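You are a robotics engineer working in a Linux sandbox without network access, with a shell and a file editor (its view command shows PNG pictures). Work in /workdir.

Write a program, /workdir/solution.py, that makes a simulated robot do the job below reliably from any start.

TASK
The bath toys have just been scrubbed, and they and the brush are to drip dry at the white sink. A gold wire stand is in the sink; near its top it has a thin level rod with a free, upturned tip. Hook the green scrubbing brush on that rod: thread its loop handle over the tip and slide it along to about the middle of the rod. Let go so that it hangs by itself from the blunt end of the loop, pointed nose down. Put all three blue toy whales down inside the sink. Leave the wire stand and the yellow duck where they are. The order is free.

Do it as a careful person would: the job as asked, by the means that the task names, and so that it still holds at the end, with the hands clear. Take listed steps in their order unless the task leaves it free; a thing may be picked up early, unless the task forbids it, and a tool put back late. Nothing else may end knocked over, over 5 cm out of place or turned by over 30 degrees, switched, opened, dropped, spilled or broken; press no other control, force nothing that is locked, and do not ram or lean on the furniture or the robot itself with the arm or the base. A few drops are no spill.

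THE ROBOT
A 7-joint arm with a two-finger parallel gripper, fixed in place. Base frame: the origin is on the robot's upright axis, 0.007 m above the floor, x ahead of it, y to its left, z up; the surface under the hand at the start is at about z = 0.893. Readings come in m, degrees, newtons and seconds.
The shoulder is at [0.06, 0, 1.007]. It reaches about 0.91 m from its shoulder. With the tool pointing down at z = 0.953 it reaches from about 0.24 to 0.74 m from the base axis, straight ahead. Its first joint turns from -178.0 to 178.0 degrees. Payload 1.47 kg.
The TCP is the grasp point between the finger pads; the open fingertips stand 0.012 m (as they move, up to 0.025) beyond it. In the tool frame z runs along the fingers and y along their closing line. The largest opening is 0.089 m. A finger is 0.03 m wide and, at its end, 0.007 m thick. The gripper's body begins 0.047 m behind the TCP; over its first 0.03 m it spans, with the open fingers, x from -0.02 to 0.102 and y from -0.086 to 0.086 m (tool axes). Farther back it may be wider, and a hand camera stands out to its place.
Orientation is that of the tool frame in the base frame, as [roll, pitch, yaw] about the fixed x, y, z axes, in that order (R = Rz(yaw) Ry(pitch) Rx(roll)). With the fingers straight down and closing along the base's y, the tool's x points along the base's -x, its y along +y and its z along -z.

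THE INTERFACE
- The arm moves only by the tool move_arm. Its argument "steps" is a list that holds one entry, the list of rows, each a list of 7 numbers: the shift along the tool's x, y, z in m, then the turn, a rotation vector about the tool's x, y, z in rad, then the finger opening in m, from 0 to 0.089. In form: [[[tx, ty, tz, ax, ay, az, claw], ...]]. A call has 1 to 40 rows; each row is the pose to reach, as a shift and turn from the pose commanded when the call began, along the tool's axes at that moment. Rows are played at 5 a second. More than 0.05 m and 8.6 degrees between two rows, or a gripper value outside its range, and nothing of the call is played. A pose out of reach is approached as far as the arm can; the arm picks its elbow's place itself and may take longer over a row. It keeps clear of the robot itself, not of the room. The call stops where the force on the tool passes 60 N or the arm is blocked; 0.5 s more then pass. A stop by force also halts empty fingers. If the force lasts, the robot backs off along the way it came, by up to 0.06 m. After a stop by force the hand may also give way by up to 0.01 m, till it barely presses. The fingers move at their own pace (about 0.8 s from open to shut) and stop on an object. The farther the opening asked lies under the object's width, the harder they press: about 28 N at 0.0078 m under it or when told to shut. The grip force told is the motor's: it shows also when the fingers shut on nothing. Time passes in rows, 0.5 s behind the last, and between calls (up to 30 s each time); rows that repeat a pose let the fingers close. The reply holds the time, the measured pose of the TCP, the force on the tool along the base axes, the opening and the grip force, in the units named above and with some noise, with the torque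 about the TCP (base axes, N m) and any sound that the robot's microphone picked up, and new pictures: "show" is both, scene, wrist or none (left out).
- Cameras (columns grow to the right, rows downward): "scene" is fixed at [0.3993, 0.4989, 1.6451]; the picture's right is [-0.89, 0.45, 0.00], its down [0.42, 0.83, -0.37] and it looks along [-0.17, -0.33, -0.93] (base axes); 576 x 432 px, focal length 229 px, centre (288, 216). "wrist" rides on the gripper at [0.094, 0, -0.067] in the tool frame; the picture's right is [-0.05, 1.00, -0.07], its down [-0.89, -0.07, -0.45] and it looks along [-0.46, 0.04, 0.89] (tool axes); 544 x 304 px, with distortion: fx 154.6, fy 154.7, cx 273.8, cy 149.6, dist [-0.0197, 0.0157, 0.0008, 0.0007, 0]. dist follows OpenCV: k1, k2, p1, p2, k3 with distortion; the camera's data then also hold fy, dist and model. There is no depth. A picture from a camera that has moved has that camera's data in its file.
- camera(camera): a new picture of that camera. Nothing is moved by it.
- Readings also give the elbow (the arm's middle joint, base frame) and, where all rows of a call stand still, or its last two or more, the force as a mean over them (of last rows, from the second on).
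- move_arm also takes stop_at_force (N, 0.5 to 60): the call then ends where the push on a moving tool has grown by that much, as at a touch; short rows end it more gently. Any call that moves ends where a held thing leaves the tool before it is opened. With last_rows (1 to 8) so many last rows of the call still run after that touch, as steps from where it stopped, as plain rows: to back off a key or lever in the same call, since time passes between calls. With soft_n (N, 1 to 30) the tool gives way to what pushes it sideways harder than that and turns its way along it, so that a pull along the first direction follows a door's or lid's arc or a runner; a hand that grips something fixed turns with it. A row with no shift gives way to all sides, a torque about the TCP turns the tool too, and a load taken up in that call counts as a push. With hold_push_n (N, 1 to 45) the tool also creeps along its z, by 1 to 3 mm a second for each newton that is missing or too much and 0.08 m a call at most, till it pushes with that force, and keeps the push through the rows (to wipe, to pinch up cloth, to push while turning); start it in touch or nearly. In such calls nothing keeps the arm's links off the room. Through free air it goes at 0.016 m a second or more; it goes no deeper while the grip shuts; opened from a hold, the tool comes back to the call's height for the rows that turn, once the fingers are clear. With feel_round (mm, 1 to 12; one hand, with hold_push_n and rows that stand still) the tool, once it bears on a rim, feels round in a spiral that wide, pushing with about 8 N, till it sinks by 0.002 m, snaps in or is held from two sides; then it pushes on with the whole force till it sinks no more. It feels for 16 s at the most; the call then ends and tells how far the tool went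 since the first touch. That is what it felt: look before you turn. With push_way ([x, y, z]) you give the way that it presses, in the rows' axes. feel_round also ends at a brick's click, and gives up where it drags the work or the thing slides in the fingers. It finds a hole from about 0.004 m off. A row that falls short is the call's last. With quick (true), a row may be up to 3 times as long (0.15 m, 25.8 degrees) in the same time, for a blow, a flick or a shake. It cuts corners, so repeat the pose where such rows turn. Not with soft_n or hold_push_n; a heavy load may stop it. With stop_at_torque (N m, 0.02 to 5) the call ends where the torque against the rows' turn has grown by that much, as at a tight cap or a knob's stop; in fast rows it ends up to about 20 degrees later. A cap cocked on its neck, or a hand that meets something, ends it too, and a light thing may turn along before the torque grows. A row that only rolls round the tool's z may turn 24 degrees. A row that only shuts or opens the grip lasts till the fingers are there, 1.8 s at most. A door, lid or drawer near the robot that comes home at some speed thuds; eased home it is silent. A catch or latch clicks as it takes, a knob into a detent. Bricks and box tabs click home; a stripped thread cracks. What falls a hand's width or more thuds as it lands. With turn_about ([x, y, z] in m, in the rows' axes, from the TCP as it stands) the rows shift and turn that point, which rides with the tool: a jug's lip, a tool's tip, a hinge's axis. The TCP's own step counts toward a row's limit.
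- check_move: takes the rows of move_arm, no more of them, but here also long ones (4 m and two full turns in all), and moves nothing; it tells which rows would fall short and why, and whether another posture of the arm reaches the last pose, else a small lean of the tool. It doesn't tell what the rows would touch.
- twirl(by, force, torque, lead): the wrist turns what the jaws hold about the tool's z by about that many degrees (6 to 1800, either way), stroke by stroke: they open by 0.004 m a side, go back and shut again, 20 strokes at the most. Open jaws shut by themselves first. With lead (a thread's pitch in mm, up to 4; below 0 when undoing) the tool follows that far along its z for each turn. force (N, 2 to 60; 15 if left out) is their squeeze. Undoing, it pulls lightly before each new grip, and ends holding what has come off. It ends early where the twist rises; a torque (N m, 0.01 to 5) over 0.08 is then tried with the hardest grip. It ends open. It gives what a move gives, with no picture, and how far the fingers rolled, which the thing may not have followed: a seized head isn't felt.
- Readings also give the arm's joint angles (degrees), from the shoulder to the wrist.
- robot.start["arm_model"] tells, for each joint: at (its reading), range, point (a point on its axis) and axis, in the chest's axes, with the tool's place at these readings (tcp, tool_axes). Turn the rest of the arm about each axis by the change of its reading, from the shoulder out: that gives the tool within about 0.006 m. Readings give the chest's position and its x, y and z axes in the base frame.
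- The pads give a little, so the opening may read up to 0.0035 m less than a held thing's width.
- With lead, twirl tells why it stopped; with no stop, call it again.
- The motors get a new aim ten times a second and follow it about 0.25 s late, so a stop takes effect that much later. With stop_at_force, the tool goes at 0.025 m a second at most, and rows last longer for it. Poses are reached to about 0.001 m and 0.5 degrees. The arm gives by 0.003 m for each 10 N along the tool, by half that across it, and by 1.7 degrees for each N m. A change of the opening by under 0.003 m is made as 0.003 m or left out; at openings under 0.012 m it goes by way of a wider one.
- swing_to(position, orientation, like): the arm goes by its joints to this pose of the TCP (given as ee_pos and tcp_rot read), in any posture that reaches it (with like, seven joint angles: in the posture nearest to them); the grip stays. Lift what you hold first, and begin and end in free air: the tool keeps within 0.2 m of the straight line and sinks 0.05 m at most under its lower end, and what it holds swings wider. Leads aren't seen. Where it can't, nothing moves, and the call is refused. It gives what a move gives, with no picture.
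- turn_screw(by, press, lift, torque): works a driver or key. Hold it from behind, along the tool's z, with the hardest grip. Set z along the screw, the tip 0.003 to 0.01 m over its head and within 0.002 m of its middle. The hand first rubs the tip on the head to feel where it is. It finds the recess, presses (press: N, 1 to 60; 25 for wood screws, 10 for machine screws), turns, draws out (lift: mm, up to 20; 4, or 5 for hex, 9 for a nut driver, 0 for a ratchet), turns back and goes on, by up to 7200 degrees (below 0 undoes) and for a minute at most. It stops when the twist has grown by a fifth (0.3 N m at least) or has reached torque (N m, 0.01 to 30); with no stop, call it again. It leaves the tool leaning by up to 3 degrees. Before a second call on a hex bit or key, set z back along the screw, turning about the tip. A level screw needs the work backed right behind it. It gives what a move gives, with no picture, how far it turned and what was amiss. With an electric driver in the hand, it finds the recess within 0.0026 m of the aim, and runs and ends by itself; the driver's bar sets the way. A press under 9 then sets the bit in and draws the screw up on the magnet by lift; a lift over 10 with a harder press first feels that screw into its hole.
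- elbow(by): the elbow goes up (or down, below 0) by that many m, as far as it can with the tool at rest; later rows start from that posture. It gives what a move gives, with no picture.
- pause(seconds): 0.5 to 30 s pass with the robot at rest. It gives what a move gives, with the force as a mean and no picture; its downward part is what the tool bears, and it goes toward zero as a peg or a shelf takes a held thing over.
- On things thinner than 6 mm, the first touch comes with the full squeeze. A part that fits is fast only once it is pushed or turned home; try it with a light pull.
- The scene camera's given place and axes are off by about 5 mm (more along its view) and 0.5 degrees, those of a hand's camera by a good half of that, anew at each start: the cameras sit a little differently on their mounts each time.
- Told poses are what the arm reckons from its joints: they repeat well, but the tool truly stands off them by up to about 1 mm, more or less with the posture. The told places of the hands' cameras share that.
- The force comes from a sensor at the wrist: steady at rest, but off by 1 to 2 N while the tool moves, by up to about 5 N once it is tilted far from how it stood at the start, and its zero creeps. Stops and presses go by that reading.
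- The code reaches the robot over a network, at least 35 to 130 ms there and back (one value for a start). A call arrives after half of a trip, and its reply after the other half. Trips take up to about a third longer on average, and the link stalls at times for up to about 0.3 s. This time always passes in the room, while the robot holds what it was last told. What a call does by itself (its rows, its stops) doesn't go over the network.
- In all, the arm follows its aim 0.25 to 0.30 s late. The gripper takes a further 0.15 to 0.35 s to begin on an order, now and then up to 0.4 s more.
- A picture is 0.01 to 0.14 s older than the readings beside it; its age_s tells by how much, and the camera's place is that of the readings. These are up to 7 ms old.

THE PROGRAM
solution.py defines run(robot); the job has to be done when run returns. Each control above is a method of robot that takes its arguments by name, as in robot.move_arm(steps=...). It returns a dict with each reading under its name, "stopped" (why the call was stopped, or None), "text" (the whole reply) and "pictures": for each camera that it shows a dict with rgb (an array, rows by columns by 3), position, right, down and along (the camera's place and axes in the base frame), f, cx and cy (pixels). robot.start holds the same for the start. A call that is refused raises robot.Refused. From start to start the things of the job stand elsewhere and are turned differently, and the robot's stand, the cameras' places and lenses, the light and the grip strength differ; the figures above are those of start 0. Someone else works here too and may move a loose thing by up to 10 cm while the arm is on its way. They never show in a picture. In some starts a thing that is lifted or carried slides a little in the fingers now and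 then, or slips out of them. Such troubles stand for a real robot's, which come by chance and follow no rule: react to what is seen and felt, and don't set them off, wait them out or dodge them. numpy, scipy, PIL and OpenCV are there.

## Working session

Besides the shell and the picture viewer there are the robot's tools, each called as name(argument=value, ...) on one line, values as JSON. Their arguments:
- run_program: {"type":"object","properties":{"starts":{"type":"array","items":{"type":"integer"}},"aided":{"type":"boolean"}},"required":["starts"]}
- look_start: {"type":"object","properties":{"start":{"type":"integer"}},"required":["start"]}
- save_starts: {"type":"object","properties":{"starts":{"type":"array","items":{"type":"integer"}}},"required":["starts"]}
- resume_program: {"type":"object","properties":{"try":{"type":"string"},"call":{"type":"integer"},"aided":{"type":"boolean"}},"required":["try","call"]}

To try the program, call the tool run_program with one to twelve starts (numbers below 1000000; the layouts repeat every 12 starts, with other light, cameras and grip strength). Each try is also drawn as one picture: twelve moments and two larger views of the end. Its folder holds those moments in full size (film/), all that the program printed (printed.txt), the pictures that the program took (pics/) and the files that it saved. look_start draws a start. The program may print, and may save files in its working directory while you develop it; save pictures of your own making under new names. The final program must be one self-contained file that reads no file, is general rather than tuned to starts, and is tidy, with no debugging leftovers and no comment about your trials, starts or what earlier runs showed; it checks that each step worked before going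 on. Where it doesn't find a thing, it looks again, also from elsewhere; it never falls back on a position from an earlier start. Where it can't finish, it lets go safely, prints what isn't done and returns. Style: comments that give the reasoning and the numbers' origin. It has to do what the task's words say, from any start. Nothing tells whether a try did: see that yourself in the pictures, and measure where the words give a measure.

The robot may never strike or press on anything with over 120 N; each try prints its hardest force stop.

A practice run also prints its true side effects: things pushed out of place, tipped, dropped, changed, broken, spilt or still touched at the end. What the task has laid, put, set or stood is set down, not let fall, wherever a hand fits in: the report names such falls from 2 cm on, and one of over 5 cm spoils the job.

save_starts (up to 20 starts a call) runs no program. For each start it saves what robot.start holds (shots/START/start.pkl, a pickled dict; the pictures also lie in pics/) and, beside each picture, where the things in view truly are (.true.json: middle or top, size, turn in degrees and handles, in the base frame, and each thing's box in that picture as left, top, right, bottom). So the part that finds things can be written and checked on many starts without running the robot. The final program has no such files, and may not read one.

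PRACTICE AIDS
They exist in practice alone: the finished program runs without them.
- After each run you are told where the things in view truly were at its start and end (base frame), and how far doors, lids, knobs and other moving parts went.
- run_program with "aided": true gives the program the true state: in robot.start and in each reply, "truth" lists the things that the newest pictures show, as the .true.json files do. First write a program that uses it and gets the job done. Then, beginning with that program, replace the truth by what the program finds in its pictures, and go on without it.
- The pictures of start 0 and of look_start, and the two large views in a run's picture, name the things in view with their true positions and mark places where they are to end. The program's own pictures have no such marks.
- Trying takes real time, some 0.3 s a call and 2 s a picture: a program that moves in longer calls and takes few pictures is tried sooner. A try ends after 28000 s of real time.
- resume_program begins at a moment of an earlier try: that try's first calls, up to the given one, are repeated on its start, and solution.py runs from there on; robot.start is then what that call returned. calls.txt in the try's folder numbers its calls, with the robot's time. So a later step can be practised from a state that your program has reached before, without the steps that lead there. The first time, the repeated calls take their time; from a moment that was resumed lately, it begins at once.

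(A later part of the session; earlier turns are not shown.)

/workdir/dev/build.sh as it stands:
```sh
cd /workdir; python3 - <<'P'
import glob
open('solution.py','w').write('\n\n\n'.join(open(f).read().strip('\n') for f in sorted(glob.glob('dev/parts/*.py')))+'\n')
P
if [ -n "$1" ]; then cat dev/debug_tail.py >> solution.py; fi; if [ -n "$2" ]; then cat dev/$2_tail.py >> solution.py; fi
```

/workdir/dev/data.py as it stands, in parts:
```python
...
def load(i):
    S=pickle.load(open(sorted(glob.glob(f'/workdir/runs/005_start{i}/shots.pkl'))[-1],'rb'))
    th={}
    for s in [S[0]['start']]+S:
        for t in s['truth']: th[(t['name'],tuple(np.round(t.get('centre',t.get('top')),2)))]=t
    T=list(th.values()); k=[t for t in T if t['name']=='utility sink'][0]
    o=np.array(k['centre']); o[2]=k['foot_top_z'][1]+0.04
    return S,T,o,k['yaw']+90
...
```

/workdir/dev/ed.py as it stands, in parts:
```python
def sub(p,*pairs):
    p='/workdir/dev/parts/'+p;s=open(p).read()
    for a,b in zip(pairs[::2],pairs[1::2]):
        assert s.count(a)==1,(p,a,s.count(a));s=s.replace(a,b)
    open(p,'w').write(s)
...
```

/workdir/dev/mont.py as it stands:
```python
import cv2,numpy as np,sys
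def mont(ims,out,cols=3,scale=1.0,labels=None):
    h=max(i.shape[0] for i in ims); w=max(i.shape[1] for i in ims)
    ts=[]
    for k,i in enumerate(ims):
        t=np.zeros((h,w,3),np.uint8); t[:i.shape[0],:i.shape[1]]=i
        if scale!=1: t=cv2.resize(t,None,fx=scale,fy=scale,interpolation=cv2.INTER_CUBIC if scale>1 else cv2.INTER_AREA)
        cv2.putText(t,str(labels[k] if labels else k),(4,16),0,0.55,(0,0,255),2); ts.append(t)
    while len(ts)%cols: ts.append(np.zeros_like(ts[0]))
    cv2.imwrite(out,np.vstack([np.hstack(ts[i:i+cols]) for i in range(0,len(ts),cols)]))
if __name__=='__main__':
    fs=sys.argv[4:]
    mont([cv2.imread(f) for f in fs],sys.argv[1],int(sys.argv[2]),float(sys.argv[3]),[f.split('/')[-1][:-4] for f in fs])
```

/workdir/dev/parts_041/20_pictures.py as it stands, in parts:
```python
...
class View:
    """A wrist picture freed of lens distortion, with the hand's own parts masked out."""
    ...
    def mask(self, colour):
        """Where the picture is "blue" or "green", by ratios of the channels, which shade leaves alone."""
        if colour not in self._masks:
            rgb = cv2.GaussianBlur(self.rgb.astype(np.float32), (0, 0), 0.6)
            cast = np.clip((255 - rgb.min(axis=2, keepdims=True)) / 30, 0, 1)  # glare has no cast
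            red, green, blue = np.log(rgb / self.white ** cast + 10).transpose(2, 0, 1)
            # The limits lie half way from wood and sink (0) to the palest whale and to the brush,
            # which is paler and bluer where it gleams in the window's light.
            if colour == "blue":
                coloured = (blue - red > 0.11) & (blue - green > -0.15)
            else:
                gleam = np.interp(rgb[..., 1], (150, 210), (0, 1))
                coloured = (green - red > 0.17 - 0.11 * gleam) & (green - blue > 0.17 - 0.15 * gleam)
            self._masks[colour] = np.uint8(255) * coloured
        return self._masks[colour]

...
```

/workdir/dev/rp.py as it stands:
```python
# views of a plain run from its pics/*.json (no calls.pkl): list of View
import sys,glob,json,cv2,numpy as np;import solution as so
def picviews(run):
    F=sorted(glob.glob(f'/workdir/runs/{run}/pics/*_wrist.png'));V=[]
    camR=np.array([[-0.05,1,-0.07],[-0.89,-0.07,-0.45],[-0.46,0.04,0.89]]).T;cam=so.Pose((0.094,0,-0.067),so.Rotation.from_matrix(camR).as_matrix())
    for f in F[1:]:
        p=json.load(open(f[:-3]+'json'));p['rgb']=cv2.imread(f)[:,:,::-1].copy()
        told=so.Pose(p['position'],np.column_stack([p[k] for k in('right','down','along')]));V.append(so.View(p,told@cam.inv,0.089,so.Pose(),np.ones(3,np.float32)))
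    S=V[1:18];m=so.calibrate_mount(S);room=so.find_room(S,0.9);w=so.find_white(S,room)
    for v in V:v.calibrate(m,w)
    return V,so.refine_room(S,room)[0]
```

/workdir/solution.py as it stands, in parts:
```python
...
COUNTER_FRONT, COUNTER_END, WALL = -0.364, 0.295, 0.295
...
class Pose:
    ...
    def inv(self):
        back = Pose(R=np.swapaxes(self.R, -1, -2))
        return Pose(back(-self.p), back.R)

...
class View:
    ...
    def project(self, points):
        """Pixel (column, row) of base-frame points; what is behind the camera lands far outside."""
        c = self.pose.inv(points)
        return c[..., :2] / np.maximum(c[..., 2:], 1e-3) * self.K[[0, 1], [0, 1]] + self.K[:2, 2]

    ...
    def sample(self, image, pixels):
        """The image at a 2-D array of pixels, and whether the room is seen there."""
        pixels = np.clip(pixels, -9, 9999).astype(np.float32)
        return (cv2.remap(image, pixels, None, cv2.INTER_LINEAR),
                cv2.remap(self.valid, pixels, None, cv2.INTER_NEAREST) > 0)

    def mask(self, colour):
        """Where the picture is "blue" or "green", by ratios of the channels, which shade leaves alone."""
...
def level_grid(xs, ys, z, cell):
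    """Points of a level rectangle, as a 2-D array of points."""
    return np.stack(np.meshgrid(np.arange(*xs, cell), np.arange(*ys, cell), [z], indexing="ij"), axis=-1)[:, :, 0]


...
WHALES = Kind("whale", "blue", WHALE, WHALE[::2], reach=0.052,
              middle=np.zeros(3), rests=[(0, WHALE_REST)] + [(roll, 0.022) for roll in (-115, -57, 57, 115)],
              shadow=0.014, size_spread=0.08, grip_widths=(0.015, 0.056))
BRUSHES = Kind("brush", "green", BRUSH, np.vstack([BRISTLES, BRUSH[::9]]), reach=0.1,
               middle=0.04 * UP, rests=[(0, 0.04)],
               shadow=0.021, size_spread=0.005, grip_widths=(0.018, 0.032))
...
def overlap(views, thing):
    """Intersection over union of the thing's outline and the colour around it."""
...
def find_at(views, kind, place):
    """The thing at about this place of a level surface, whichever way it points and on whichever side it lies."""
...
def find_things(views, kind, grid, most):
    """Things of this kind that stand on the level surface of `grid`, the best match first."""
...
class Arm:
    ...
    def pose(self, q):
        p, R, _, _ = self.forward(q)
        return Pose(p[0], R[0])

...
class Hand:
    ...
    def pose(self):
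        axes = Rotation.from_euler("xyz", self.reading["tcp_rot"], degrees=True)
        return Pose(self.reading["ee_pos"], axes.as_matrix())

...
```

run_program(starts=[148,149,150,151,152,153,154,155,156,157,158,159])

```text
start 148: the program ran to its end; ended at 440 s after 302 calls; force stops 0; side effects: none; picture: runs/041_start148/film.png
truly, at the start (base frame, m): scrubbing brush middle [0.621, -0.04, 0.937], turned -49.0 degrees; roll stand arm top [0.351, -0.458, 1.08], turned -118.0 degrees; toy whale middle [0.573, 0.142, 0.92], turned -107.0 degrees; utility sink middle [0.365, -0.639, 0.425], turned -129.0 degrees; toy whale middle [0.842, -0.095, 0.92], turned 53.0 degrees; toy whale middle [0.776, 0.087, 0.92], turned 7.0 degrees
truly, at the end (base frame, m): scrubbing brush middle [0.356, -0.454, 1.025], turned 61.0 degrees; toy whale middle [0.217, -0.619, 0.57], turned -152.0 degrees; utility sink middle [0.365, -0.639, 0.425], turned -129.0 degrees; toy whale middle [0.251, -0.681, 0.57], turned -41.0 degrees; toy whale middle [0.138, -0.649, 0.57], turned -135.0 degrees; tap spout middle [0.491, -0.742, 1.125], turned to 0.0 degrees (shut 0.0, open 60.0); measuring jug middle [0.069, -0.978, 0.969], turned 171.0 degrees
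truly, parts that move: tap spout turns from 0 (shut) to 60 (open) degrees: 0 at the start, 0 to 0 on the way, 0 at the end; hand soap pump slides from 0 (shut) to 12 (open) mm: -0 at the start, -0 to -0 on the way, -0 at the end; sun lotion bottle flip lid turns from 0 (shut) to 150 (open) degrees: -0 at the start, -0 to -0 on the way, -0 at the end; cold tap turns from 0 (shut) to 85 (open) degrees: -0 at the start, -0 to -0 on the way, -0 at the end; second counter drawer slides from 0 (shut) to 390 (open) mm: 0 at the start, 0 to 0 on the way, 0 at the end; hot tap turns from 0 (shut) to 85 (open) degrees: 0 at the start, 0 to 0 on the way, 0 at the end
Looking again: the brush has slipped out.
Looking again: the brush has slipped out.
The brush hangs on the rod and the whales are in the sink.

start 149: the program ran to its end; ended at 256 s after 161 calls; force stops 0; side effects: none; picture: runs/041_start149/film.png
truly, at the start (base frame, m): scrubbing brush middle [0.515, 0.052, 0.94], turned 15.0 degrees; roll stand arm top [0.518, -0.186, 1.083], turned -105.0 degrees; toy whale middle [0.517, 0.392, 0.921], turned -95.0 degrees; utility sink middle [0.64, -0.326, 0.428], turned -94.0 degrees; toy whale middle [0.48, 0.312, 0.921], turned -101.0 degrees; toy whale middle [0.339, 0.228, 0.921], turned -168.0 degrees; saline bottle flip lid middle [0.509, 0.204, 1.005], turned to -0.0 degrees (shut 0.0, open 150.0); saline bottle middle [0.509, 0.204, 0.95], turned -162.0 degrees; rubber duck middle [0.442, 0.403, 0.918], turned 86.0 degrees
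truly, at the end (base frame, m): scrubbing brush middle [0.521, -0.181, 1.028], turned 75.0 degrees; roll stand arm top [0.518, -0.186, 1.083], turned -105.0 degrees; toy whale middle [0.567, -0.496, 0.571], turned 51.0 degrees; utility sink middle [0.64, -0.326, 0.428], turned -94.0 degrees; toy whale middle [0.63, -0.414, 0.571], turned -62.0 degrees; toy whale middle [0.551, -0.408, 0.571], turned -149.0 degrees; tap spout middle [0.802, -0.336, 1.128], turned to 0.0 degrees (shut 0.0, open 60.0)
truly, parts that move: saline bottle flip lid turns from 0 (shut) to 150 (open) degrees: -0 at the start, -0 to -0 on the way, -0 at the end; tap spout turns from 0 (shut) to 60 (open) degrees: 0 at the start, 0 to 0 on the way, 0 at the end; hot tap turns from 0 (shut) to 85 (open) degrees: 0 at the start, 0 to 0 on the way, 0 at the end; hand soap pump slides from 0 (shut) to 12 (open) mm: -0 at the start, -0 to -0 on the way, -0 at the end; cold tap turns from 0 (shut) to 85 (open) degrees: -0 at the start, -0 to -0 on the way, -0 at the end; second counter drawer slides from 0 (shut) to 390 (open) mm: 0 at the start, 0 to 0 on the way, 0 at the end
The brush hangs on the rod and the whales are in the sink.

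start 150: the program ran to its end; ended at 243 s after 159 calls; force stops 0; side effects: none; picture: runs/041_start150/film.png
truly, at the start (base frame, m): scrubbing brush middle [0.426, 0.064, 0.951], turned -75.0 degrees; roll stand arm top [0.536, -0.178, 1.094], turned -76.0 degrees; toy whale middle [0.564, 0.324, 0.935], turned -116.0 degrees; utility sink middle [0.683, -0.313, 0.439], turned -90.0 degrees; toy whale middle [0.601, 0.21, 0.935], turned -123.0 degrees; toy whale middle [0.6, 0.127, 0.935], turned -177.0 degrees
truly, at the end (base frame, m): scrubbing brush middle [0.535, -0.173, 1.039], turned 103.0 degrees; toy whale middle [0.49, -0.476, 0.585], turned -87.0 degrees; utility sink middle [0.683, -0.313, 0.439], turned -90.0 degrees; toy whale middle [0.504, -0.353, 0.585], turned -101.0 degrees; toy whale middle [0.568, -0.422, 0.585], turned -52.0 degrees; tap spout middle [0.846, -0.311, 1.139], turned to 0.0 degrees (shut 0.0, open 60.0); measuring jug middle [0.673, -0.762, 0.983], turned -150.0 degrees
truly, parts that move: tap spout turns from 0 (shut) to 60 (open) degrees: 0 at the start, 0 to 0 on the way, 0 at the end; hot tap turns from 0 (shut) to 85 (open) degrees: 0 at the start, 0 to 0 on the way, 0 at the end; cold tap turns from 0 (shut) to 85 (open) degrees: -0 at the start, -0 to -0 on the way, -0 at the end; hand soap pump slides from 0 (shut) to 12 (open) mm: -0 at the start, -0 to -0 on the way, -0 at the end
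The brush hangs on the rod and the whales are in the sink.

start 151: the program ran to its end; ended at 257 s after 160 calls; force stops 0; side effects: none; picture: runs/041_start151/film.png
truly, at the start (base frame, m): scrubbing brush middle [0.299, 0.433, 0.944], turned -27.0 degrees; roll stand arm top [0.505, 0.235, 1.087], turned -44.0 degrees; toy whale middle [0.203, 0.645, 0.928], turned 106.0 degrees; utility sink middle [0.703, 0.21, 0.432], turned -51.0 degrees; toy whale middle [0.169, 0.843, 0.928], turned -20.0 degrees; toy whale middle [0.108, 0.726, 0.928], turned 164.0 degrees
truly, at the end (base frame, m): scrubbing brush middle [0.502, 0.24, 1.032], turned 136.0 degrees; roll stand arm top [0.505, 0.235, 1.087], turned -44.0 degrees; toy whale middle [0.661, 0.101, 0.578], turned -17.0 degrees; utility sink middle [0.703, 0.21, 0.432], turned -51.0 degrees; toy whale middle [0.673, -0.01, 0.578], turned 175.0 degrees; toy whale middle [0.758, 0.076, 0.578], turned 127.0 degrees; tap spout middle [0.83, 0.312, 1.132], turned to 0.0 degrees (shut 0.0, open 60.0); measuring jug middle [0.976, -0.148, 0.976], turned -111.0 degrees
truly, parts that move: shampoo bottle flip lid turns from 0 (shut) to 150 (open) degrees: -0 at the start, -0 to -0 on the way, -0 at the end; tap spout turns from 0 (shut) to 60 (open) degrees: 0 at the start, 0 to 0 on the way, 0 at the end; hot tap turns from 0 (shut) to 85 (open) degrees: 0 at the start, 0 to 0 on the way, 0 at the end; cold tap turns from 0 (shut) to 85 (open) degrees: -0 at the start, -0 to -0 on the way, -0 at the end; hand soap pump slides from 0 (shut) to 12 (open) mm: -0 at the start, -0 to -0 on the way, -0 at the end
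The brush hangs on the rod and the whales are in the sink.

start 152: the program ran to its end; ended at 263 s after 166 calls; force stops 0; side effects: none; picture: runs/041_start152/film.png
truly, at the start (base frame, m): scrubbing brush middle [0.573, 0.051, 0.947], turned 38.0 degrees; roll stand arm top [0.478, -0.162, 1.089], turned -88.0 degrees; toy whale middle [0.514, 0.364, 0.929], turned -96.0 degrees; utility sink middle [0.608, -0.325, 0.435], turned -95.0 degrees; toy whale middle [0.578, 0.503, 0.929], turned 11.0 degrees; toy whale middle [0.634, 0.304, 0.929], turned 0.0 degrees
truly, at the end (base frame, m): scrubbing brush middle [0.478, -0.156, 1.035], turned 91.0 degrees; roll stand arm top [0.478, -0.162, 1.089], turned -88.0 degrees; toy whale middle [0.501, -0.432, 0.579], turned 48.0 degrees; utility sink middle [0.608, -0.325, 0.435], turned -95.0 degrees; toy whale middle [0.422, -0.373, 0.579], turned 102.0 degrees; toy whale middle [0.521, -0.505, 0.579], turned -60.0 degrees; tap spout middle [0.77, -0.34, 1.135], turned to 0.0 degrees (shut 0.0, open 60.0); measuring jug middle [0.553, -0.772, 0.979], turned -155.0 degrees
truly, parts that move: serum bottle flip lid turns from 0 (shut) to 150 (open) degrees: -0 at the start, -0 to -0 on the way, -0 at the end; tap spout turns from 0 (shut) to 60 (open) degrees: 0 at the start, 0 to 0 on the way, 0 at the end; hand soap pump slides from 0 (shut) to 12 (open) mm: -0 at the start, -0 to -0 on the way, -0 at the end; hot tap turns from 0 (shut) to 85 (open) degrees: 0 at the start, 0 to 0 on the way, 0 at the end; cold tap turns from 0 (shut) to 85 (open) degrees: -0 at the start, -0 to -0 on the way, -0 at the end; second counter drawer slides from 0 (shut) to 390 (open)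 mm: 0 at the start, 0 to 0 on the way, 0 at the end
The brush hangs on the rod and the whales are in the sink.

start 153: the program ran to its end; ended at 419 s after 252 calls; force stops 0; side effects: none; picture: runs/041_start153/film.png
truly, at the start (base frame, m): scrubbing brush middle [0.443, 0.229, 0.933], turned 145.0 degrees; roll stand arm top [0.485, -0.191, 1.075], turned -85.0 degrees; toy whale middle [0.546, 0.496, 0.917], turned -95.0 degrees; utility sink middle [0.613, -0.355, 0.421], turned -96.0 degrees; toy whale middle [0.582, 0.355, 0.917], turned -85.0 degrees; toy whale middle [0.405, 0.471, 0.917], turned -125.0 degrees
truly, at the end (base frame, m): scrubbing brush middle [0.485, -0.185, 1.021], turned 95.0 degrees; roll stand arm top [0.485, -0.191, 1.075], turned -85.0 degrees; toy whale middle [0.467, -0.45, 0.567], turned -48.0 degrees; utility sink middle [0.613, -0.355, 0.421], turned -96.0 degrees; toy whale middle [0.582, 0.355, 0.917], turned -85.0 degrees; toy whale middle [0.59, -0.473, 0.567], turned -45.0 degrees; tap spout middle [0.775, -0.372, 1.121], turned to 0.0 degrees (shut 0.0, open 60.0)
truly, parts that move: hand soap pump slides from 0 (shut) to 12 (open) mm: -0 at the start, -0 to -0 on the way, -0 at the end; shower gel bottle flip lid turns from 0 (shut) to 150 (open) degrees: -0 at the start, -0 to -0 on the way, -0 at the end; tap spout turns from 0 (shut) to 60 (open) degrees: 0 at the start, 0 to 0 on the way, 0 at the end; hot tap turns from 0 (shut) to 85 (open) degrees: 0 at the start, 0 to 0 on the way, 0 at the end; cold tap turns from 0 (shut) to 85 (open) degrees: -0 at the start, -0 to -0 on the way, -0 at the end
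Not done: the sink is seen to hold 2 of the 3 whales.

start 154: the program ran to its end; ended at 375 s after 207 calls; force stops 0; side effects: none; picture: runs/041_start154/film.png
truly, at the start (base frame, m): scrubbing brush middle [0.539, -0.026, 0.937], turned 155.0 degrees; roll stand arm top [0.467, -0.403, 1.08], turned -103.0 degrees; toy whale middle [0.334, 0.102, 0.918], turned 91.0 degrees; utility sink middle [0.579, -0.549, 0.426], turned -96.0 degrees; toy whale middle [0.565, 0.318, 0.918], turned 78.0 degrees; toy whale middle [0.686, 0.355, 0.918], turned -2.0 degrees; sun lotion bottle flip lid middle [0.468, 0.204, 0.992], turned to -0.0 degrees (shut 0.0, open 150.0); sun lotion bottle middle [0.468, 0.204, 0.942], turned -9.0 degrees; laundry capsule middle [0.67, -0.093, 0.909], turned 76.0 degrees; laundry capsule middle [0.675, -0.048, 0.909], turned 79.0 degrees; laundry capsule middle [0.68, -0.002, 0.909], turned 79.0 degrees
truly, at the end (base frame, m): scrubbing brush middle [0.468, -0.397, 1.025], turned 79.0 degrees; roll stand arm top [0.467, -0.403, 1.08], turned -103.0 degrees; toy whale middle [0.358, -0.641, 0.566], turned 100.0 degrees; utility sink middle [0.579, -0.549, 0.426], turned -96.0 degrees; toy whale middle [0.33, -0.577, 0.567], turned 131.0 degrees; toy whale middle [0.395, -0.601, 0.568], turned 104.0 degrees; tap spout middle [0.74, -0.567, 1.126], turned to 0.0 degrees (shut 0.0, open 60.0)
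truly, parts that move: sun lotion bottle flip lid turns from 0 (shut) to 150 (open) degrees: -0 at the start, -0 to -0 on the way, -0 at the end; toilet gel bottle flip lid turns from 0 (shut) to 150 (open) degrees: -0 at the start, -0 to -0 on the way, -0 at the end; tap spout turns from 0 (shut) to 60 (open) degrees: 0 at the start, 0 to 0 on the way, 0 at the end; hand soap pump slides from 0 (shut) to 12 (open) mm: -0 at the start, -0 to -0 on the way, -0 at the end; hot tap turns from 0 (shut) to 85 (open) degrees: 0 at the start, 0 to 0 on the way, 0 at the end
Looking again: the brush is not where it was.
The brush hangs on the rod and the whales are in the sink.

start 155: the program ran to its end; ended at 295 s after 200 calls; force stops 0; side effects: none; picture: runs/041_start155/film.png
truly, at the start (base frame, m): scrubbing brush middle [0.616, 0.127, 0.948], turned 100.0 degrees; roll stand arm top [0.568, -0.148, 1.09], turned -81.0 degrees; toy whale middle [0.547, 0.25, 0.931], turned -155.0 degrees; utility sink middle [0.697, -0.275, 0.436], turned -88.0 degrees; toy whale middle [0.529, 0.4, 0.931], turned -21.0 degrees; toy whale middle [0.406, 0.267, 0.931], turned 123.0 degrees; shower gel bottle flip lid middle [0.458, 0.11, 1.093], turned to -0.0 degrees (shut 0.0, open 150.0); shower gel bottle middle [0.458, 0.11, 0.998], turned -153.0 degrees
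truly, at the end (base frame, m): scrubbing brush middle [0.569, -0.142, 1.036], turned 100.0 degrees; roll stand arm top [0.568, -0.148, 1.09], turned -81.0 degrees; toy whale middle [0.645, -0.418, 0.581], turned -87.0 degrees; utility sink middle [0.697, -0.275, 0.436], turned -88.0 degrees; toy whale middle [0.514, -0.33, 0.581], turned 93.0 degrees; toy whale middle [0.563, -0.415, 0.581], turned -40.0 degrees; tap spout middle [0.86, -0.269, 1.136], turned to 0.0 degrees (shut 0.0, open 60.0); measuring jug middle [0.701, -0.725, 0.98], turned -148.0 degrees
truly, parts that move: shower gel bottle flip lid turns from 0 (shut) to 150 (open) degrees: -0 at the start, -0 to -0 on the way, -0 at the end; self tan bottle flip lid turns from 0 (shut) to 150 (open) degrees: -0 at the start, -0 to -0 on the way, -0 at the end; serum bottle flip lid turns from 0 (shut) to 150 (open) degrees: -0 at the start, -0 to -0 on the way, -0 at the end; tap spout turns from 0 (shut) to 60 (open) degrees: 0 at the start, 0 to 0 on the way, 0 at the end; hot tap turns from 0 (shut) to 85 (open) degrees: 0 at the start, 0 to 0 on the way, 0 at the end; cold tap turns from 0 (shut) to 85 (open) degrees: -0 at the start, -0 to -0 on the way, -0 at the end; second counter drawer slides from 0 (shut) to 390 (open) mm: 0 at the start, 0 to 0 on the way, 0 at the end; hand soap pump slides from 0 (shut) to 12 (open) mm: -0 at the start, -0 to -0 on the way, -0 at the end
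Looking again: the brush is not where it was.
The brush hangs on the rod and the whales are in the sink.

start 156: the program ran to its end; ended at 258 s after 163 calls; force stops 0; side effects: none; picture: runs/041_start156/film.png
truly, at the start (base frame, m): scrubbing brush middle [0.359, 0.14, 0.935], turned 82.0 degrees; roll stand arm top [0.518, -0.125, 1.078], turned -86.0 degrees; toy whale middle [0.351, 0.616, 0.918], turned -67.0 degrees; utility sink middle [0.653, -0.251, 0.423], turned -83.0 degrees; toy whale middle [0.548, 0.222, 0.918], turned 127.0 degrees; toy whale middle [0.527, 0.497, 0.918], turned -70.0 degrees
truly, at the end (base frame, m): scrubbing brush middle [0.517, -0.12, 1.023], turned 93.0 degrees; roll stand arm top [0.518, -0.125, 1.078], turned -86.0 degrees; toy whale middle [0.575, -0.319, 0.568], turned -122.0 degrees; utility sink middle [0.653, -0.251, 0.423], turned -83.0 degrees; toy whale middle [0.629, -0.409, 0.568], turned 79.0 degrees; toy whale middle [0.699, -0.325, 0.568], turned -82.0 degrees; tap spout middle [0.815, -0.232, 1.123], turned to 0.0 degrees (shut 0.0, open 60.0)
truly, parts that move: tap spout turns from 0 (shut) to 60 (open) degrees: 0 at the start, 0 to 0 on the way, 0 at the end; hot tap turns from 0 (shut) to 85 (open) degrees: 0 at the start, 0 to 0 on the way, 0 at the end; shower gel bottle flip lid turns from 0 (shut) to 150 (open) degrees: -0 at the start, -0 to -0 on the way, -0 at the end; cold tap turns from 0 (shut) to 85 (open) degrees: -0 at the start, -0 to -0 on the way, -0 at the end; second counter drawer slides from 0 (shut) to 390 (open) mm: 0 at the start, 0 to 0 on the way, 0 at the end; hand soap pump slides from 0 (shut) to 12 (open) mm: -0 at the start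, -0 to -0 on the way, -0 at the end
The brush hangs on the rod and the whales are in the sink.

start 157: the program ran to its end; ended at 260 s after 165 calls; force stops 0; side effects: none; picture: runs/041_start157/film.png
truly, at the start (base frame, m): scrubbing brush middle [0.601, 0.104, 0.944], turned 93.0 degrees; roll stand arm top [0.542, -0.164, 1.086], turned -71.0 degrees; toy whale middle [0.511, 0.395, 0.928], turned 117.0 degrees; utility sink middle [0.693, -0.304, 0.432], turned -87.0 degrees; toy whale middle [0.531, 0.242, 0.928], turned 12.0 degrees; toy whale middle [0.575, 0.54, 0.928], turned 95.0 degrees
truly, at the end (base frame, m): scrubbing brush middle [0.541, -0.159, 1.032], turned 110.0 degrees; roll stand arm top [0.542, -0.164, 1.086], turned -71.0 degrees; toy whale middle [0.57, -0.326, 0.578], turned 15.0 degrees; utility sink middle [0.693, -0.304, 0.432], turned -87.0 degrees; toy whale middle [0.592, -0.428, 0.578], turned -122.0 degrees; toy whale middle [0.506, -0.395, 0.578], turned -155.0 degrees; tap spout middle [0.855, -0.296, 1.132], turned to 0.0 degrees (shut 0.0, open 60.0); measuring jug middle [0.703, -0.754, 0.976], turned -147.0 degrees
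truly, parts that move: tap spout turns from 0 (shut) to 60 (open) degrees: 0 at the start, 0 to 0 on the way, 0 at the end; hand soap pump slides from 0 (shut) to 12 (open) mm: -0 at the start, -0 to -0 on the way, -0 at the end; hot tap turns from 0 (shut) to 85 (open) degrees: 0 at the start, 0 to 0 on the way, 0 at the end; cold tap turns from 0 (shut) to 85 (open) degrees: -0 at the start, -0 to -0 on the way, -0 at the end; second counter drawer slides from 0 (shut) to 390 (open) mm: 0 at the start, 0 to 0 on the way, 0 at the end
The brush hangs on the rod and the whales are in the sink.

start 158: the program ran to its end; ended at 252 s after 163 calls; force stops 0; side effects: none; picture: runs/041_start158/film.png
truly, at the start (base frame, m): scrubbing brush middle [0.47, 0.209, 0.94], turned 138.0 degrees; roll stand arm top [0.5, -0.152, 1.082], turned -72.0 degrees; toy whale middle [0.296, 0.299, 0.923], turned 132.0 degrees; utility sink middle [0.644, -0.264, 0.428], turned -85.0 degrees; toy whale middle [0.427, 0.402, 0.923], turned 49.0 degrees; toy whale middle [0.529, 0.422, 0.923], turned 94.0 degrees; tap spout middle [0.806, -0.249, 1.128], turned to 0.0 degrees (shut 0.0, open 60.0)
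truly, at the end (base frame, m): scrubbing brush middle [0.498, -0.141, 1.028], turned 107.0 degrees; roll stand arm top [0.499, -0.147, 1.082], turned -72.0 degrees; toy whale middle [0.596, -0.387, 0.573], turned 129.0 degrees; utility sink middle [0.644, -0.264, 0.428], turned -85.0 degrees; toy whale middle [0.518, -0.37, 0.573], turned -98.0 degrees; toy whale middle [0.446, -0.422, 0.573], turned 150.0 degrees; tap spout middle [0.806, -0.249, 1.128], turned to 0.0 degrees (shut 0.0, open 60.0)
truly, parts that move: tap spout turns from 0 (shut) to 60 (open) degrees: 0 at the start, 0 to 0 on the way, 0 at the end; hot tap turns from 0 (shut) to 85 (open) degrees: 0 at the start, 0 to 0 on the way, 0 at the end; cold tap turns from 0 (shut) to 85 (open) degrees: -0 at the start, -0 to -0 on the way, -0 at the end; hand soap pump slides from 0 (shut) to 12 (open) mm: -0 at the start, -0 to -0 on the way, -0 at the end
The brush hangs on the rod and the whales are in the sink.

start 159: the program ran to its end; ended at 262 s after 162 calls; force stops 0; side effects: none; picture: runs/041_start159/film.png
truly, at the start (base frame, m): scrubbing brush middle [0.466, 0.088, 0.932], turned -72.0 degrees; roll stand arm top [0.474, -0.139, 1.075], turned -72.0 degrees; toy whale middle [0.327, 0.159, 0.915], turned 123.0 degrees; utility sink middle [0.617, -0.28, 0.42], turned -92.0 degrees; toy whale middle [0.328, 0.599, 0.915], turned 112.0 degrees; toy whale middle [0.539, 0.388, 0.915], turned -123.0 degrees
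truly, at the end (base frame, m): scrubbing brush middle [0.473, -0.133, 1.02], turned 107.0 degrees; roll stand arm top [0.473, -0.139, 1.075], turned -72.0 degrees; toy whale middle [0.547, -0.406, 0.565], turned 44.0 degrees; utility sink middle [0.617, -0.28, 0.42], turned -92.0 degrees; toy whale middle [0.449, -0.394, 0.565], turned -99.0 degrees; toy whale middle [0.611, -0.344, 0.565], turned -27.0 degrees; tap spout middle [0.78, -0.286, 1.12], turned to 0.0 degrees (shut 0.0, open 60.0)
truly, parts that move: sun lotion bottle flip lid turns from 0 (shut) to 150 (open) degrees: -0 at the start, -0 to -0 on the way, -0 at the end; tap spout turns from 0 (shut) to 60 (open) degrees: 0 at the start, 0 to 0 on the way, 0 at the end; hot tap turns from 0 (shut) to 85 (open) degrees: 0 at the start, 0 to 0 on the way, 0 at the end; cold tap turns from 0 (shut) to 85 (open) degrees: -0 at the start, -0 to -0 on the way, -0 at the end; hand soap pump slides from 0 (shut) to 12 (open) mm: -0 at the start, -0 to -0 on the way, -0 at the end
The brush hangs on the rod and the whales are in the sink.
```

```bash
cd /workdir; cat > dev/t_153.py <<'E'
import sys;sys.path[:0]=['.','dev']
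import pickle
from solution import *
from rp import picviews
from mont import mont
V,room=picviews('041_start153');S=V[1:18];print(S[0].white)
pickle.dump(([V[1:18],V[-13:],V[-26:-13],V[-39:-26]],room),open('cache/s153.pkl','wb'))
C=[v for v in S if room.inv(v.pose.p)[1]>0.2]
counter=room(level_grid((COUNTER_FRONT-0.02,WALL),(COUNTER_END,1.2),0,0.004))
for t in find_things(C,WHALES,counter,3):print(t.pose.p.round(3),round(t.match,2),round(t.scale,2),round(t.pose.R[2,2],2))
T=[];M=[]
for v in C[:12]:
    g=level_grid((.582-.07,.582+.07),(.355-.07,.355+.07),.917,.001)[:140,:140];im,seen=v.sample(v.rgb,v.project(g));m=v.sample(v.mask('blue'),v.project(g))[0]
    im=im[:,:,::-1].copy();im[~seen]//=2;cv2.drawContours(im,cv2.findContours((m>127).astype(np.uint8),cv2.RETR_LIST,cv2.CHAIN_APPROX_NONE)[0],-1,(0,0,255),1);T.append(im)
mont(T,'v/m.png',6,1.6)
E
python3 dev/t_153.py
```

```text
[1.1464647 0.9861751 0.8523985]
[0.54  0.496 0.911] 0.78 1.06 1.0
[0.399 0.473 0.91 ] 0.76 1.09 1.0
[0.574 0.352 0.91 ] 0.69 1.09 1.0
[0.743 0.852 0.912] 0.65 1.02 -0.41
[0.806 0.083 0.911] 0.58 1.07 1.0
[0.823 0.231 0.911] 0.58 1.07 1.0
[1.024 0.776 0.912] 0.54 1.02 -0.42
```

View /workdir/v/m.png

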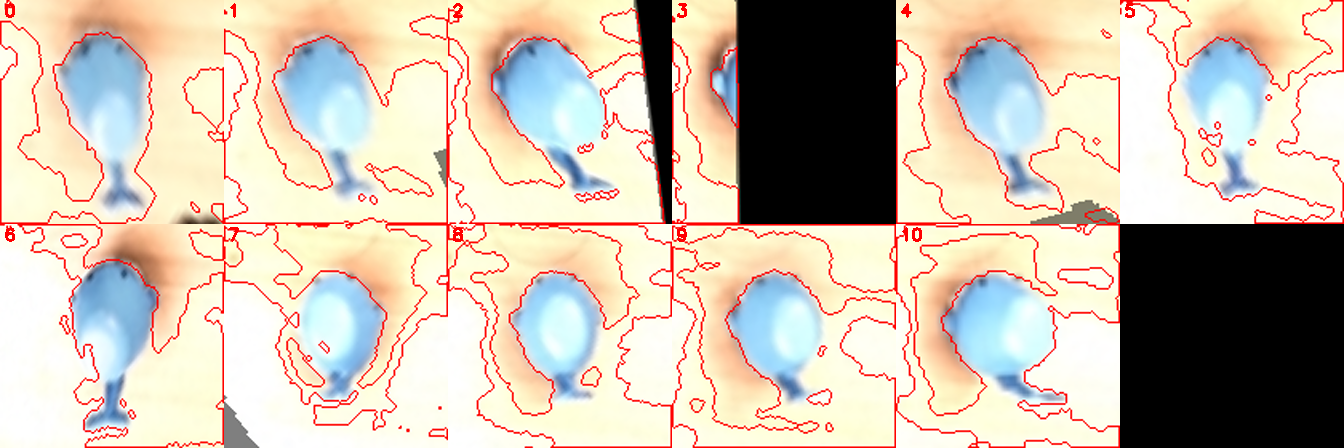

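```bash
cd /workdir; python3 - <<'E'
import sys;sys.path[:0]=['dev']
from ed import sub
sub('20_pictures.py','''            cast = np.clip((255 - rgb.min(axis=2, keepdims=True)) / 30, 0, 1)  # glare has no cast
            red, green, blue = np.log(rgb / self.white ** cast + 10).transpose(2, 0, 1)
''','''            # A channel at the top of its range may be far brighter than it reads, so no other counts as exceeding it.
            full, balanced = np.clip((rgb - 240) / 10, 0, 1), rgb / self.white
            balanced += full * (balanced.max(axis=2, keepdims=True) - balanced)
            red, green, blue = np.log(balanced + 10).transpose(2, 0, 1)
''')
E
sh dev/build.sh; cat > dev/t_mask.py <<'E'
# usage: t_mask.py old|new ; full find on all cached surveys -> /tmp/mask_X.pkl
import sys;sys.path[:0]=['.','dev']
import glob,pickle,importlib.util,solution as so
from solution import *
cv2.setNumThreads(1)
if sys.argv[1]=='old':
    sp=importlib.util.spec_from_file_location('old','dev/solution_041.py');old=importlib.util.module_from_spec(sp);sp.loader.exec_module(old);View.mask=old.View.mask
def sets():
    SS,room=pickle.load(open('cache/s153.pkl','rb'))
    for k,S in enumerate(SS[:2]):yield '153'+'ab'[k],S,room
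    for f in sorted(glob.glob('cache/full/0*.pkl')):yield (f.split('start')[1][:-4],*pickle.load(open(f,'rb'))[:2])
R={}
for n,S,room in sets():
    C=[v for v in S if room.inv(v.pose.p)[1]>0.2]
    for v in C:v._masks,v._outlines={},{}
    g=room(level_grid((COUNTER_FRONT-0.02,WALL),(COUNTER_END,1.2),0,0.004))
    R[n]=[[(t.match,t.scale,*room.inv(t.pose.p)) for t in find_things(C,k,g,m)] for k,m in((WHALES,3),(BRUSHES,1))]+[S[0].white,np.mean([(v.rgb.max(2)>250).mean() for v in C])]
pickle.dump(R,open(f'/tmp/mask_{sys.argv[1]}.pkl','wb'))
E
cat > dev/t_mask2.py <<'E'
import pickle,numpy as np
A,B=[pickle.load(open(f'/tmp/mask_{k}.pkl','rb')) for k in('old','new')]
def row(r):
    w=[x[0] for x in r[0]]+[0]*4;b=[x[0] for x in r[1]]+[0]*2;return np.array([w[2],w[3],b[0],b[1]])
for n in A:
    a,b=row(A[n]),row(B[n])
    if np.abs(a-b)[[0,2]].max()>0.012 or b[0]<0.8 or b[2]<0.8 or b[1]>0.68 or b[3]>0.68:print(n,a.round(2),b.round(2),A[n][2].round(2),round(A[n][3],2),'3rd',np.round(B[n][0][2][2:4],2),'4th',np.round(B[n][0][3][2:4],2) if len(B[n][0])>3 else '')
for D in(A,B):print(np.percentile([row(r) for n,r in D.items() if n!='153b'],[0,10,50,90,100],axis=0).round(2).T.tolist())
E
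export OMP_NUM_THREADS=1 OPENBLAS_NUM_THREADS=1; (python3 dev/t_mask.py old & python3 dev/t_mask.py new; wait); python3 dev/t_mask2.py
```

```text
153a [0.69 0.65 0.83 0.61] [0.87 0.65 0.92 0.56] [1.15 0.99 0.85] 0.5 3rd [-0.11  0.7 ] 4th [-0.    1.23]
153b [0.59 0.58 0.64 0.55] [0.6  0.58 0.58 0.32] [1.15 0.99 0.85] 0.48 3rd [0.15 0.47] 4th [0.15 0.6 ]
16 [0.79 0.57 0.95 0.51] [0.79 0.58 0.95 0.51] [0.98 1.   1.02] 0.12 3rd [-0.34  0.73] 4th [0.04 0.49]
17 [0.75 0.58 0.9  0.5 ] [0.75 0.58 0.9  0.5 ] [1.   1.01 1.  ] 0.06 3rd [-0.34  0.54] 4th [0.14 0.61]
18 [0.8  0.58 0.95 0.42] [0.8  0.57 0.95 0.42] [1.06 0.97 0.97] 0.0 3rd [-0.08  0.45] 4th [0.05 0.6 ]
19 [0.77 0.66 0.89 0.5 ] [0.77 0.66 0.89 0.5 ] [0.99 1.   1.01] 0.01 3rd [-0.02  0.83] 4th [0.06 1.21]
22 [0.83 0.57 0.93 0.55] [0.83 0.6  0.91 0.55] [1.08 1.02 0.9 ] 0.14 3rd [-0.31  0.62] 4th [0.04 0.59]
25 [0.82 0.62 0.9  0.53] [0.83 0.63 0.9  0.52] [1.1  1.04 0.86] 0.28 3rd [-0.13  0.55] 4th [0.15 0.47]
29 [0.68 0.62 0.92 0.46] [0.68 0.62 0.92 0.46] [1.04 0.98 0.98] 0.04 3rd [-0.24  0.86] 4th [0.14 0.46]
31 [0.77 0.67 0.86 0.51] [0.77 0.67 0.86 0.51] [1.03 1.   0.97] 0.04 3rd [-0.02  0.83] 4th [-0.   1.2]
32 [0.85 0.62 0.8  0.54] [0.85 0.62 0.79 0.54] [1.04 0.99 0.96] 0.3 3rd [-0.03  0.62] 4th [0.14 0.46]
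106 [0.8  0.62 0.94 0.55] [0.8  0.63 0.94 0.55] [1.03 1.01 0.96] 0.01 3rd [-0.31  0.62] 4th [0.15 0.46]
115 [0.76 0.68 0.95 0.5 ] [0.76 0.68 0.95 0.5 ] [0.97 1.05 0.97] 0.09 3rd [-0.02  0.82] 4th [0.06 1.2 ]
116 [0.78 0.54 0.94 0.53] [0.79 0.54 0.93 0.53] [0.98 1.   1.02] 0.05 3rd [-0.03  0.62] 4th [0.05 0.6 ]
118 [0.8  0.61 0.91 0.55] [0.8  0.62 0.91 0.55] [1.03 1.05 0.92] 0.07 3rd [-0.31  0.62] 4th [0.15 0.6 ]
125 [0.74 0.58 0.85 0.4 ] [0.74 0.59 0.85 0.4 ] [0.97 1.   1.03] 0.02 3rd [-0.34  0.54] 4th [0.13 0.45]
127 [0.7  0.69 0.94 0.47] [0.7  0.69 0.94 0.47] [0.98 1.03 0.99] 0.05 3rd [-0.02  0.83] 4th [0.06 1.21]
128 [0.79 0.59 0.93 0.52] [0.79 0.59 0.93 0.52] [0.98 0.99 1.03] 0.03 3rd [-0.03  0.62] 4th [0.12 0.46]
129 [0.86 0.68 0.95 0.56] [0.86 0.68 0.95 0.56] [0.97 1.03 1.  ] 0.0 3rd [-0.16  0.84] 4th [0.01 1.22]
131 [0.8  0.6  0.91 0.46] [0.8  0.58 0.91 0.46] [1.02 1.03 0.95] 0.15 3rd [-0.13  0.54] 4th [0.04 0.59]
139 [0.88 0.69 0.93 0.54] [0.88 0.69 0.93 0.54] [1. 1. 1.] 0.07 3rd [-0.02  0.83] 4th [0.06 1.21]
[[0.68, 0.77, 0.83, 0.87, 0.88], [0.53, 0.57, 0.59, 0.66, 0.69], [0.8, 0.89, 0.93, 0.95, 0.96], [0.4, 0.46, 0.52, 0.55, 0.61]]
[[0.68, 0.79, 0.83, 0.87, 0.88], [0.53, 0.57, 0.59, 0.66, 0.69], [0.79, 0.89, 0.93, 0.95, 0.96], [0.4, 0.46, 0.52, 0.55, 0.58]]
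```

```bash
cd /workdir; cat > dev/t_marg.py <<'E'
import sys;sys.path[:0]=['.','dev']
import pickle,glob
from solution import *
from mont import mont
T=[];L=[]
for n,x,y in((29,-.34,.54),(125,-.34,.54),(127,-.02,.83)):
    S,room=pickle.load(open(glob.glob(f'cache/full/*start{n}.pkl')[0],'rb'))[:2];C=[v for v in S if room.inv(v.pose.p)[1]>0.2]
    t=find_at(C,WHALES,room((x,y,0)));print(n,round(t.match,2),room.inv(t.pose.p).round(3),round(t.scale,2),[round(overlap([v],t),2) for v in C])
    for v in (C+C)[:11]:
        g=room(level_grid((x-.07,x+.07),(y-.07,y+.07),.02,.001)[:140,:140]);im,seen=v.sample(v.rgb,v.project(g));m=v.sample(v.mask('blue'),v.project(g))[0]
        im=im[:,:,::-1].copy();im[~seen]//=2;cv2.drawContours(im,cv2.findContours((m>127).astype(np.uint8),cv2.RETR_LIST,cv2.CHAIN_APPROX_NONE)[0],-1,(0,0,255),1);T.append(im);L.append('%.2f'%overlap([v],t))
mont(T,'v/m.png',11,1.1,L)
E
python3 dev/t_marg.py | sed 's/np.float64//g'
```

```text
29 0.69 [-0.336  0.542  0.019] 1.0 [(0.82), (0.82), (0.88), 0.0, (0.81), (0.81), 0.0, (0.32), (0.8), (0.85), (0.0)]
125 0.75 [-0.336  0.542  0.019] 0.97 [(0.8), (0.82), (0.87), (0.67), (0.84), 0.0, 0.0, (0.79), (0.81), (0.83), (0.06)]
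127 0.71 [-0.02   0.826  0.02 ] 1.07 [(0.0), (0.88), (0.67), (0.9), (0.0), (0.88), (0.89), (0.88), (0.84)]
```

View /workdir/v/m.png

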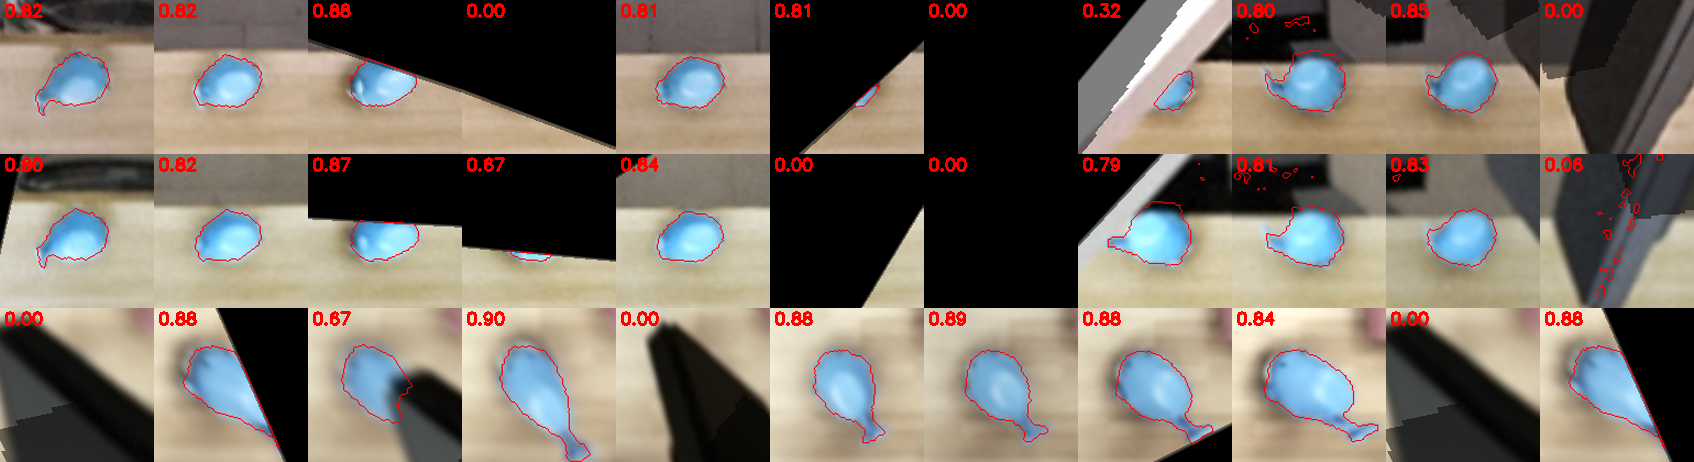

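```bash
cd /workdir && python3 - <<'E'
import glob,re,numpy as np
R=[]
for f in sorted(glob.glob('runs/01[67]_*/log.txt')+glob.glob('runs/02[016]_*/log.txt')+glob.glob('runs/03[57]_*/log.txt')):
    s=open(f).read()
    blocks=[[(float(z),float(m)) for z,m in re.findall(r'whale \[\s*\S+\s+\S+\s+(\S+)\s*\].*? m(\S+)',b.split('\n ',1)[1] if '\n ' in b else '')] for b in re.findall(r' find_things \[.*?\n(?:     .*\n)*',s)]
    blocks=[b for b in blocks if b and b[0][0]>0.8]
    m=[x[1] for x in blocks[0]]+[0];R.append((f.split('/')[1],m[2],m[3],blocks[-1][0][1]))
a=np.array([r[1:] for r in R]);print(len(R),np.percentile(a,[0,10,50,90,100],axis=0).T)
print([r for r in R if r[1]<0.8 or r[2]>0.68 or r[3]>0.68])
E
for r in runs/018_* runs/023_* runs/038_* runs/041_*; do echo "$r $(wc -l < $r/calls.txt) $(grep -c Looking $r/printed.txt)"; done | awk '$2>175 && $3==0'
```

```text
44 [[0.79  0.82  0.855 0.877 0.89 ]
 [0.54  0.57  0.6   0.66  0.69 ]
 [0.55  0.57  0.605 0.66  0.72 ]]
[('017_start105', 0.87, 0.66, 0.72), ('020_start43', 0.89, 0.69, 0.64), ('020_start47', 0.79, 0.6, 0.69)]
runs/041_start153 252 0
```

save_starts(starts=[153,201,202,203,204,205,206,207,208,209,210,211,212,213,214,215,216,217,218,219])

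```text
shots/153: start.pkl, pics/000_scene.true.json, pics/000_wrist.true.json
shots/201: start.pkl, pics/000_scene.true.json, pics/000_wrist.true.json
shots/202: start.pkl, pics/000_scene.true.json, pics/000_wrist.true.json
shots/203: start.pkl, pics/000_scene.true.json, pics/000_wrist.true.json
shots/204: start.pkl, pics/000_scene.true.json, pics/000_wrist.true.json
shots/205: start.pkl, pics/000_scene.true.json, pics/000_wrist.true.json
shots/206: start.pkl, pics/000_scene.true.json, pics/000_wrist.true.json
shots/207: start.pkl, pics/000_scene.true.json, pics/000_wrist.true.json
shots/208: start.pkl, pics/000_scene.true.json, pics/000_wrist.true.json
shots/209: start.pkl, pics/000_scene.true.json, pics/000_wrist.true.json
shots/210: start.pkl, pics/000_scene.true.json, pics/000_wrist.true.json
shots/211: start.pkl, pics/000_scene.true.json, pics/000_wrist.true.json
shots/212: start.pkl, pics/000_scene.true.json, pics/000_wrist.true.json
shots/213: start.pkl, pics/000_scene.true.json, pics/000_wrist.true.json
shots/214: start.pkl, pics/000_scene.true.json, pics/000_wrist.true.json
shots/215: start.pkl, pics/000_scene.true.json, pics/000_wrist.true.json
shots/216: start.pkl, pics/000_scene.true.json, pics/000_wrist.true.json
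shots/217: start.pkl, pics/000_scene.true.json, pics/000_wrist.true.json
shots/218: start.pkl, pics/000_scene.true.json, pics/000_wrist.true.json
shots/219: start.pkl, pics/000_scene.true.json, pics/000_wrist.true.json
```

save_starts(starts=[220,221,222,223,224,225,226,227,228,229,230,231,232,233,234,235,236,237,238,239])

```text
shots/220: start.pkl, pics/000_scene.true.json, pics/000_wrist.true.json
shots/221: start.pkl, pics/000_scene.true.json, pics/000_wrist.true.json
shots/222: start.pkl, pics/000_scene.true.json, pics/000_wrist.true.json
shots/223: start.pkl, pics/000_scene.true.json, pics/000_wrist.true.json
shots/224: start.pkl, pics/000_scene.true.json, pics/000_wrist.true.json
shots/225: start.pkl, pics/000_scene.true.json, pics/000_wrist.true.json
shots/226: start.pkl, pics/000_scene.true.json, pics/000_wrist.true.json
shots/227: start.pkl, pics/000_scene.true.json, pics/000_wrist.true.json
shots/228: start.pkl, pics/000_scene.true.json, pics/000_wrist.true.json
shots/229: start.pkl, pics/000_scene.true.json, pics/000_wrist.true.json
shots/230: start.pkl, pics/000_scene.true.json, pics/000_wrist.true.json
shots/231: start.pkl, pics/000_scene.true.json, pics/000_wrist.true.json
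shots/232: start.pkl, pics/000_scene.true.json, pics/000_wrist.true.json
shots/233: start.pkl, pics/000_scene.true.json, pics/000_wrist.true.json
shots/234: start.pkl, pics/000_scene.true.json, pics/000_wrist.true.json
shots/235: start.pkl, pics/000_scene.true.json, pics/000_wrist.true.json
shots/236: start.pkl, pics/000_scene.true.json, pics/000_wrist.true.json
shots/237: start.pkl, pics/000_scene.true.json, pics/000_wrist.true.json
shots/238: start.pkl, pics/000_scene.true.json, pics/000_wrist.true.json
shots/239: start.pkl, pics/000_scene.true.json, pics/000_wrist.true.json
```

save_starts(starts=[240,241,242,243,244,245,246,247,248,249,250,251,252,253,254,255,256,257,258,259])

```text
shots/240: start.pkl, pics/000_scene.true.json, pics/000_wrist.true.json
shots/241: start.pkl, pics/000_scene.true.json, pics/000_wrist.true.json
shots/242: start.pkl, pics/000_scene.true.json, pics/000_wrist.true.json
shots/243: start.pkl, pics/000_scene.true.json, pics/000_wrist.true.json
shots/244: start.pkl, pics/000_scene.true.json, pics/000_wrist.true.json
shots/245: start.pkl, pics/000_scene.true.json, pics/000_wrist.true.json
shots/246: start.pkl, pics/000_scene.true.json, pics/000_wrist.true.json
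shots/247: start.pkl, pics/000_scene.true.json, pics/000_wrist.true.json
shots/248: start.pkl, pics/000_scene.true.json, pics/000_wrist.true.json
shots/249: start.pkl, pics/000_scene.true.json, pics/000_wrist.true.json
shots/250: start.pkl, pics/000_scene.true.json, pics/000_wrist.true.json
shots/251: start.pkl, pics/000_scene.true.json, pics/000_wrist.true.json
shots/252: start.pkl, pics/000_scene.true.json, pics/000_wrist.true.json
shots/253: start.pkl, pics/000_scene.true.json, pics/000_wrist.true.json
shots/254: start.pkl, pics/000_scene.true.json, pics/000_wrist.true.json
shots/255: start.pkl, pics/000_scene.true.json, pics/000_wrist.true.json
shots/256: start.pkl, pics/000_scene.true.json, pics/000_wrist.true.json
shots/257: start.pkl, pics/000_scene.true.json, pics/000_wrist.true.json
shots/258: start.pkl, pics/000_scene.true.json, pics/000_wrist.true.json
shots/259: start.pkl, pics/000_scene.true.json, pics/000_wrist.true.json
```

save_starts(starts=[260,261,262,263,264,265,266,267,268,269,270,271,272,273,274,275,276,277,278,279])

```text
shots/260: start.pkl, pics/000_scene.true.json, pics/000_wrist.true.json
shots/261: start.pkl, pics/000_scene.true.json, pics/000_wrist.true.json
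shots/262: start.pkl, pics/000_scene.true.json, pics/000_wrist.true.json
shots/263: start.pkl, pics/000_scene.true.json, pics/000_wrist.true.json
shots/264: start.pkl, pics/000_scene.true.json, pics/000_wrist.true.json
shots/265: start.pkl, pics/000_scene.true.json, pics/000_wrist.true.json
shots/266: start.pkl, pics/000_scene.true.json, pics/000_wrist.true.json
shots/267: start.pkl, pics/000_scene.true.json, pics/000_wrist.true.json
shots/268: start.pkl, pics/000_scene.true.json, pics/000_wrist.true.json
shots/269: start.pkl, pics/000_scene.true.json, pics/000_wrist.true.json
shots/270: start.pkl, pics/000_scene.true.json, pics/000_wrist.true.json
shots/271: start.pkl, pics/000_scene.true.json, pics/000_wrist.true.json
shots/272: start.pkl, pics/000_scene.true.json, pics/000_wrist.true.json
shots/273: start.pkl, pics/000_scene.true.json, pics/000_wrist.true.json
shots/274: start.pkl, pics/000_scene.true.json, pics/000_wrist.true.json
shots/275: start.pkl, pics/000_scene.true.json, pics/000_wrist.true.json
shots/276: start.pkl, pics/000_scene.true.json, pics/000_wrist.true.json
shots/277: start.pkl, pics/000_scene.true.json, pics/000_wrist.true.json
shots/278: start.pkl, pics/000_scene.true.json, pics/000_wrist.true.json
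shots/279: start.pkl, pics/000_scene.true.json, pics/000_wrist.true.json
```

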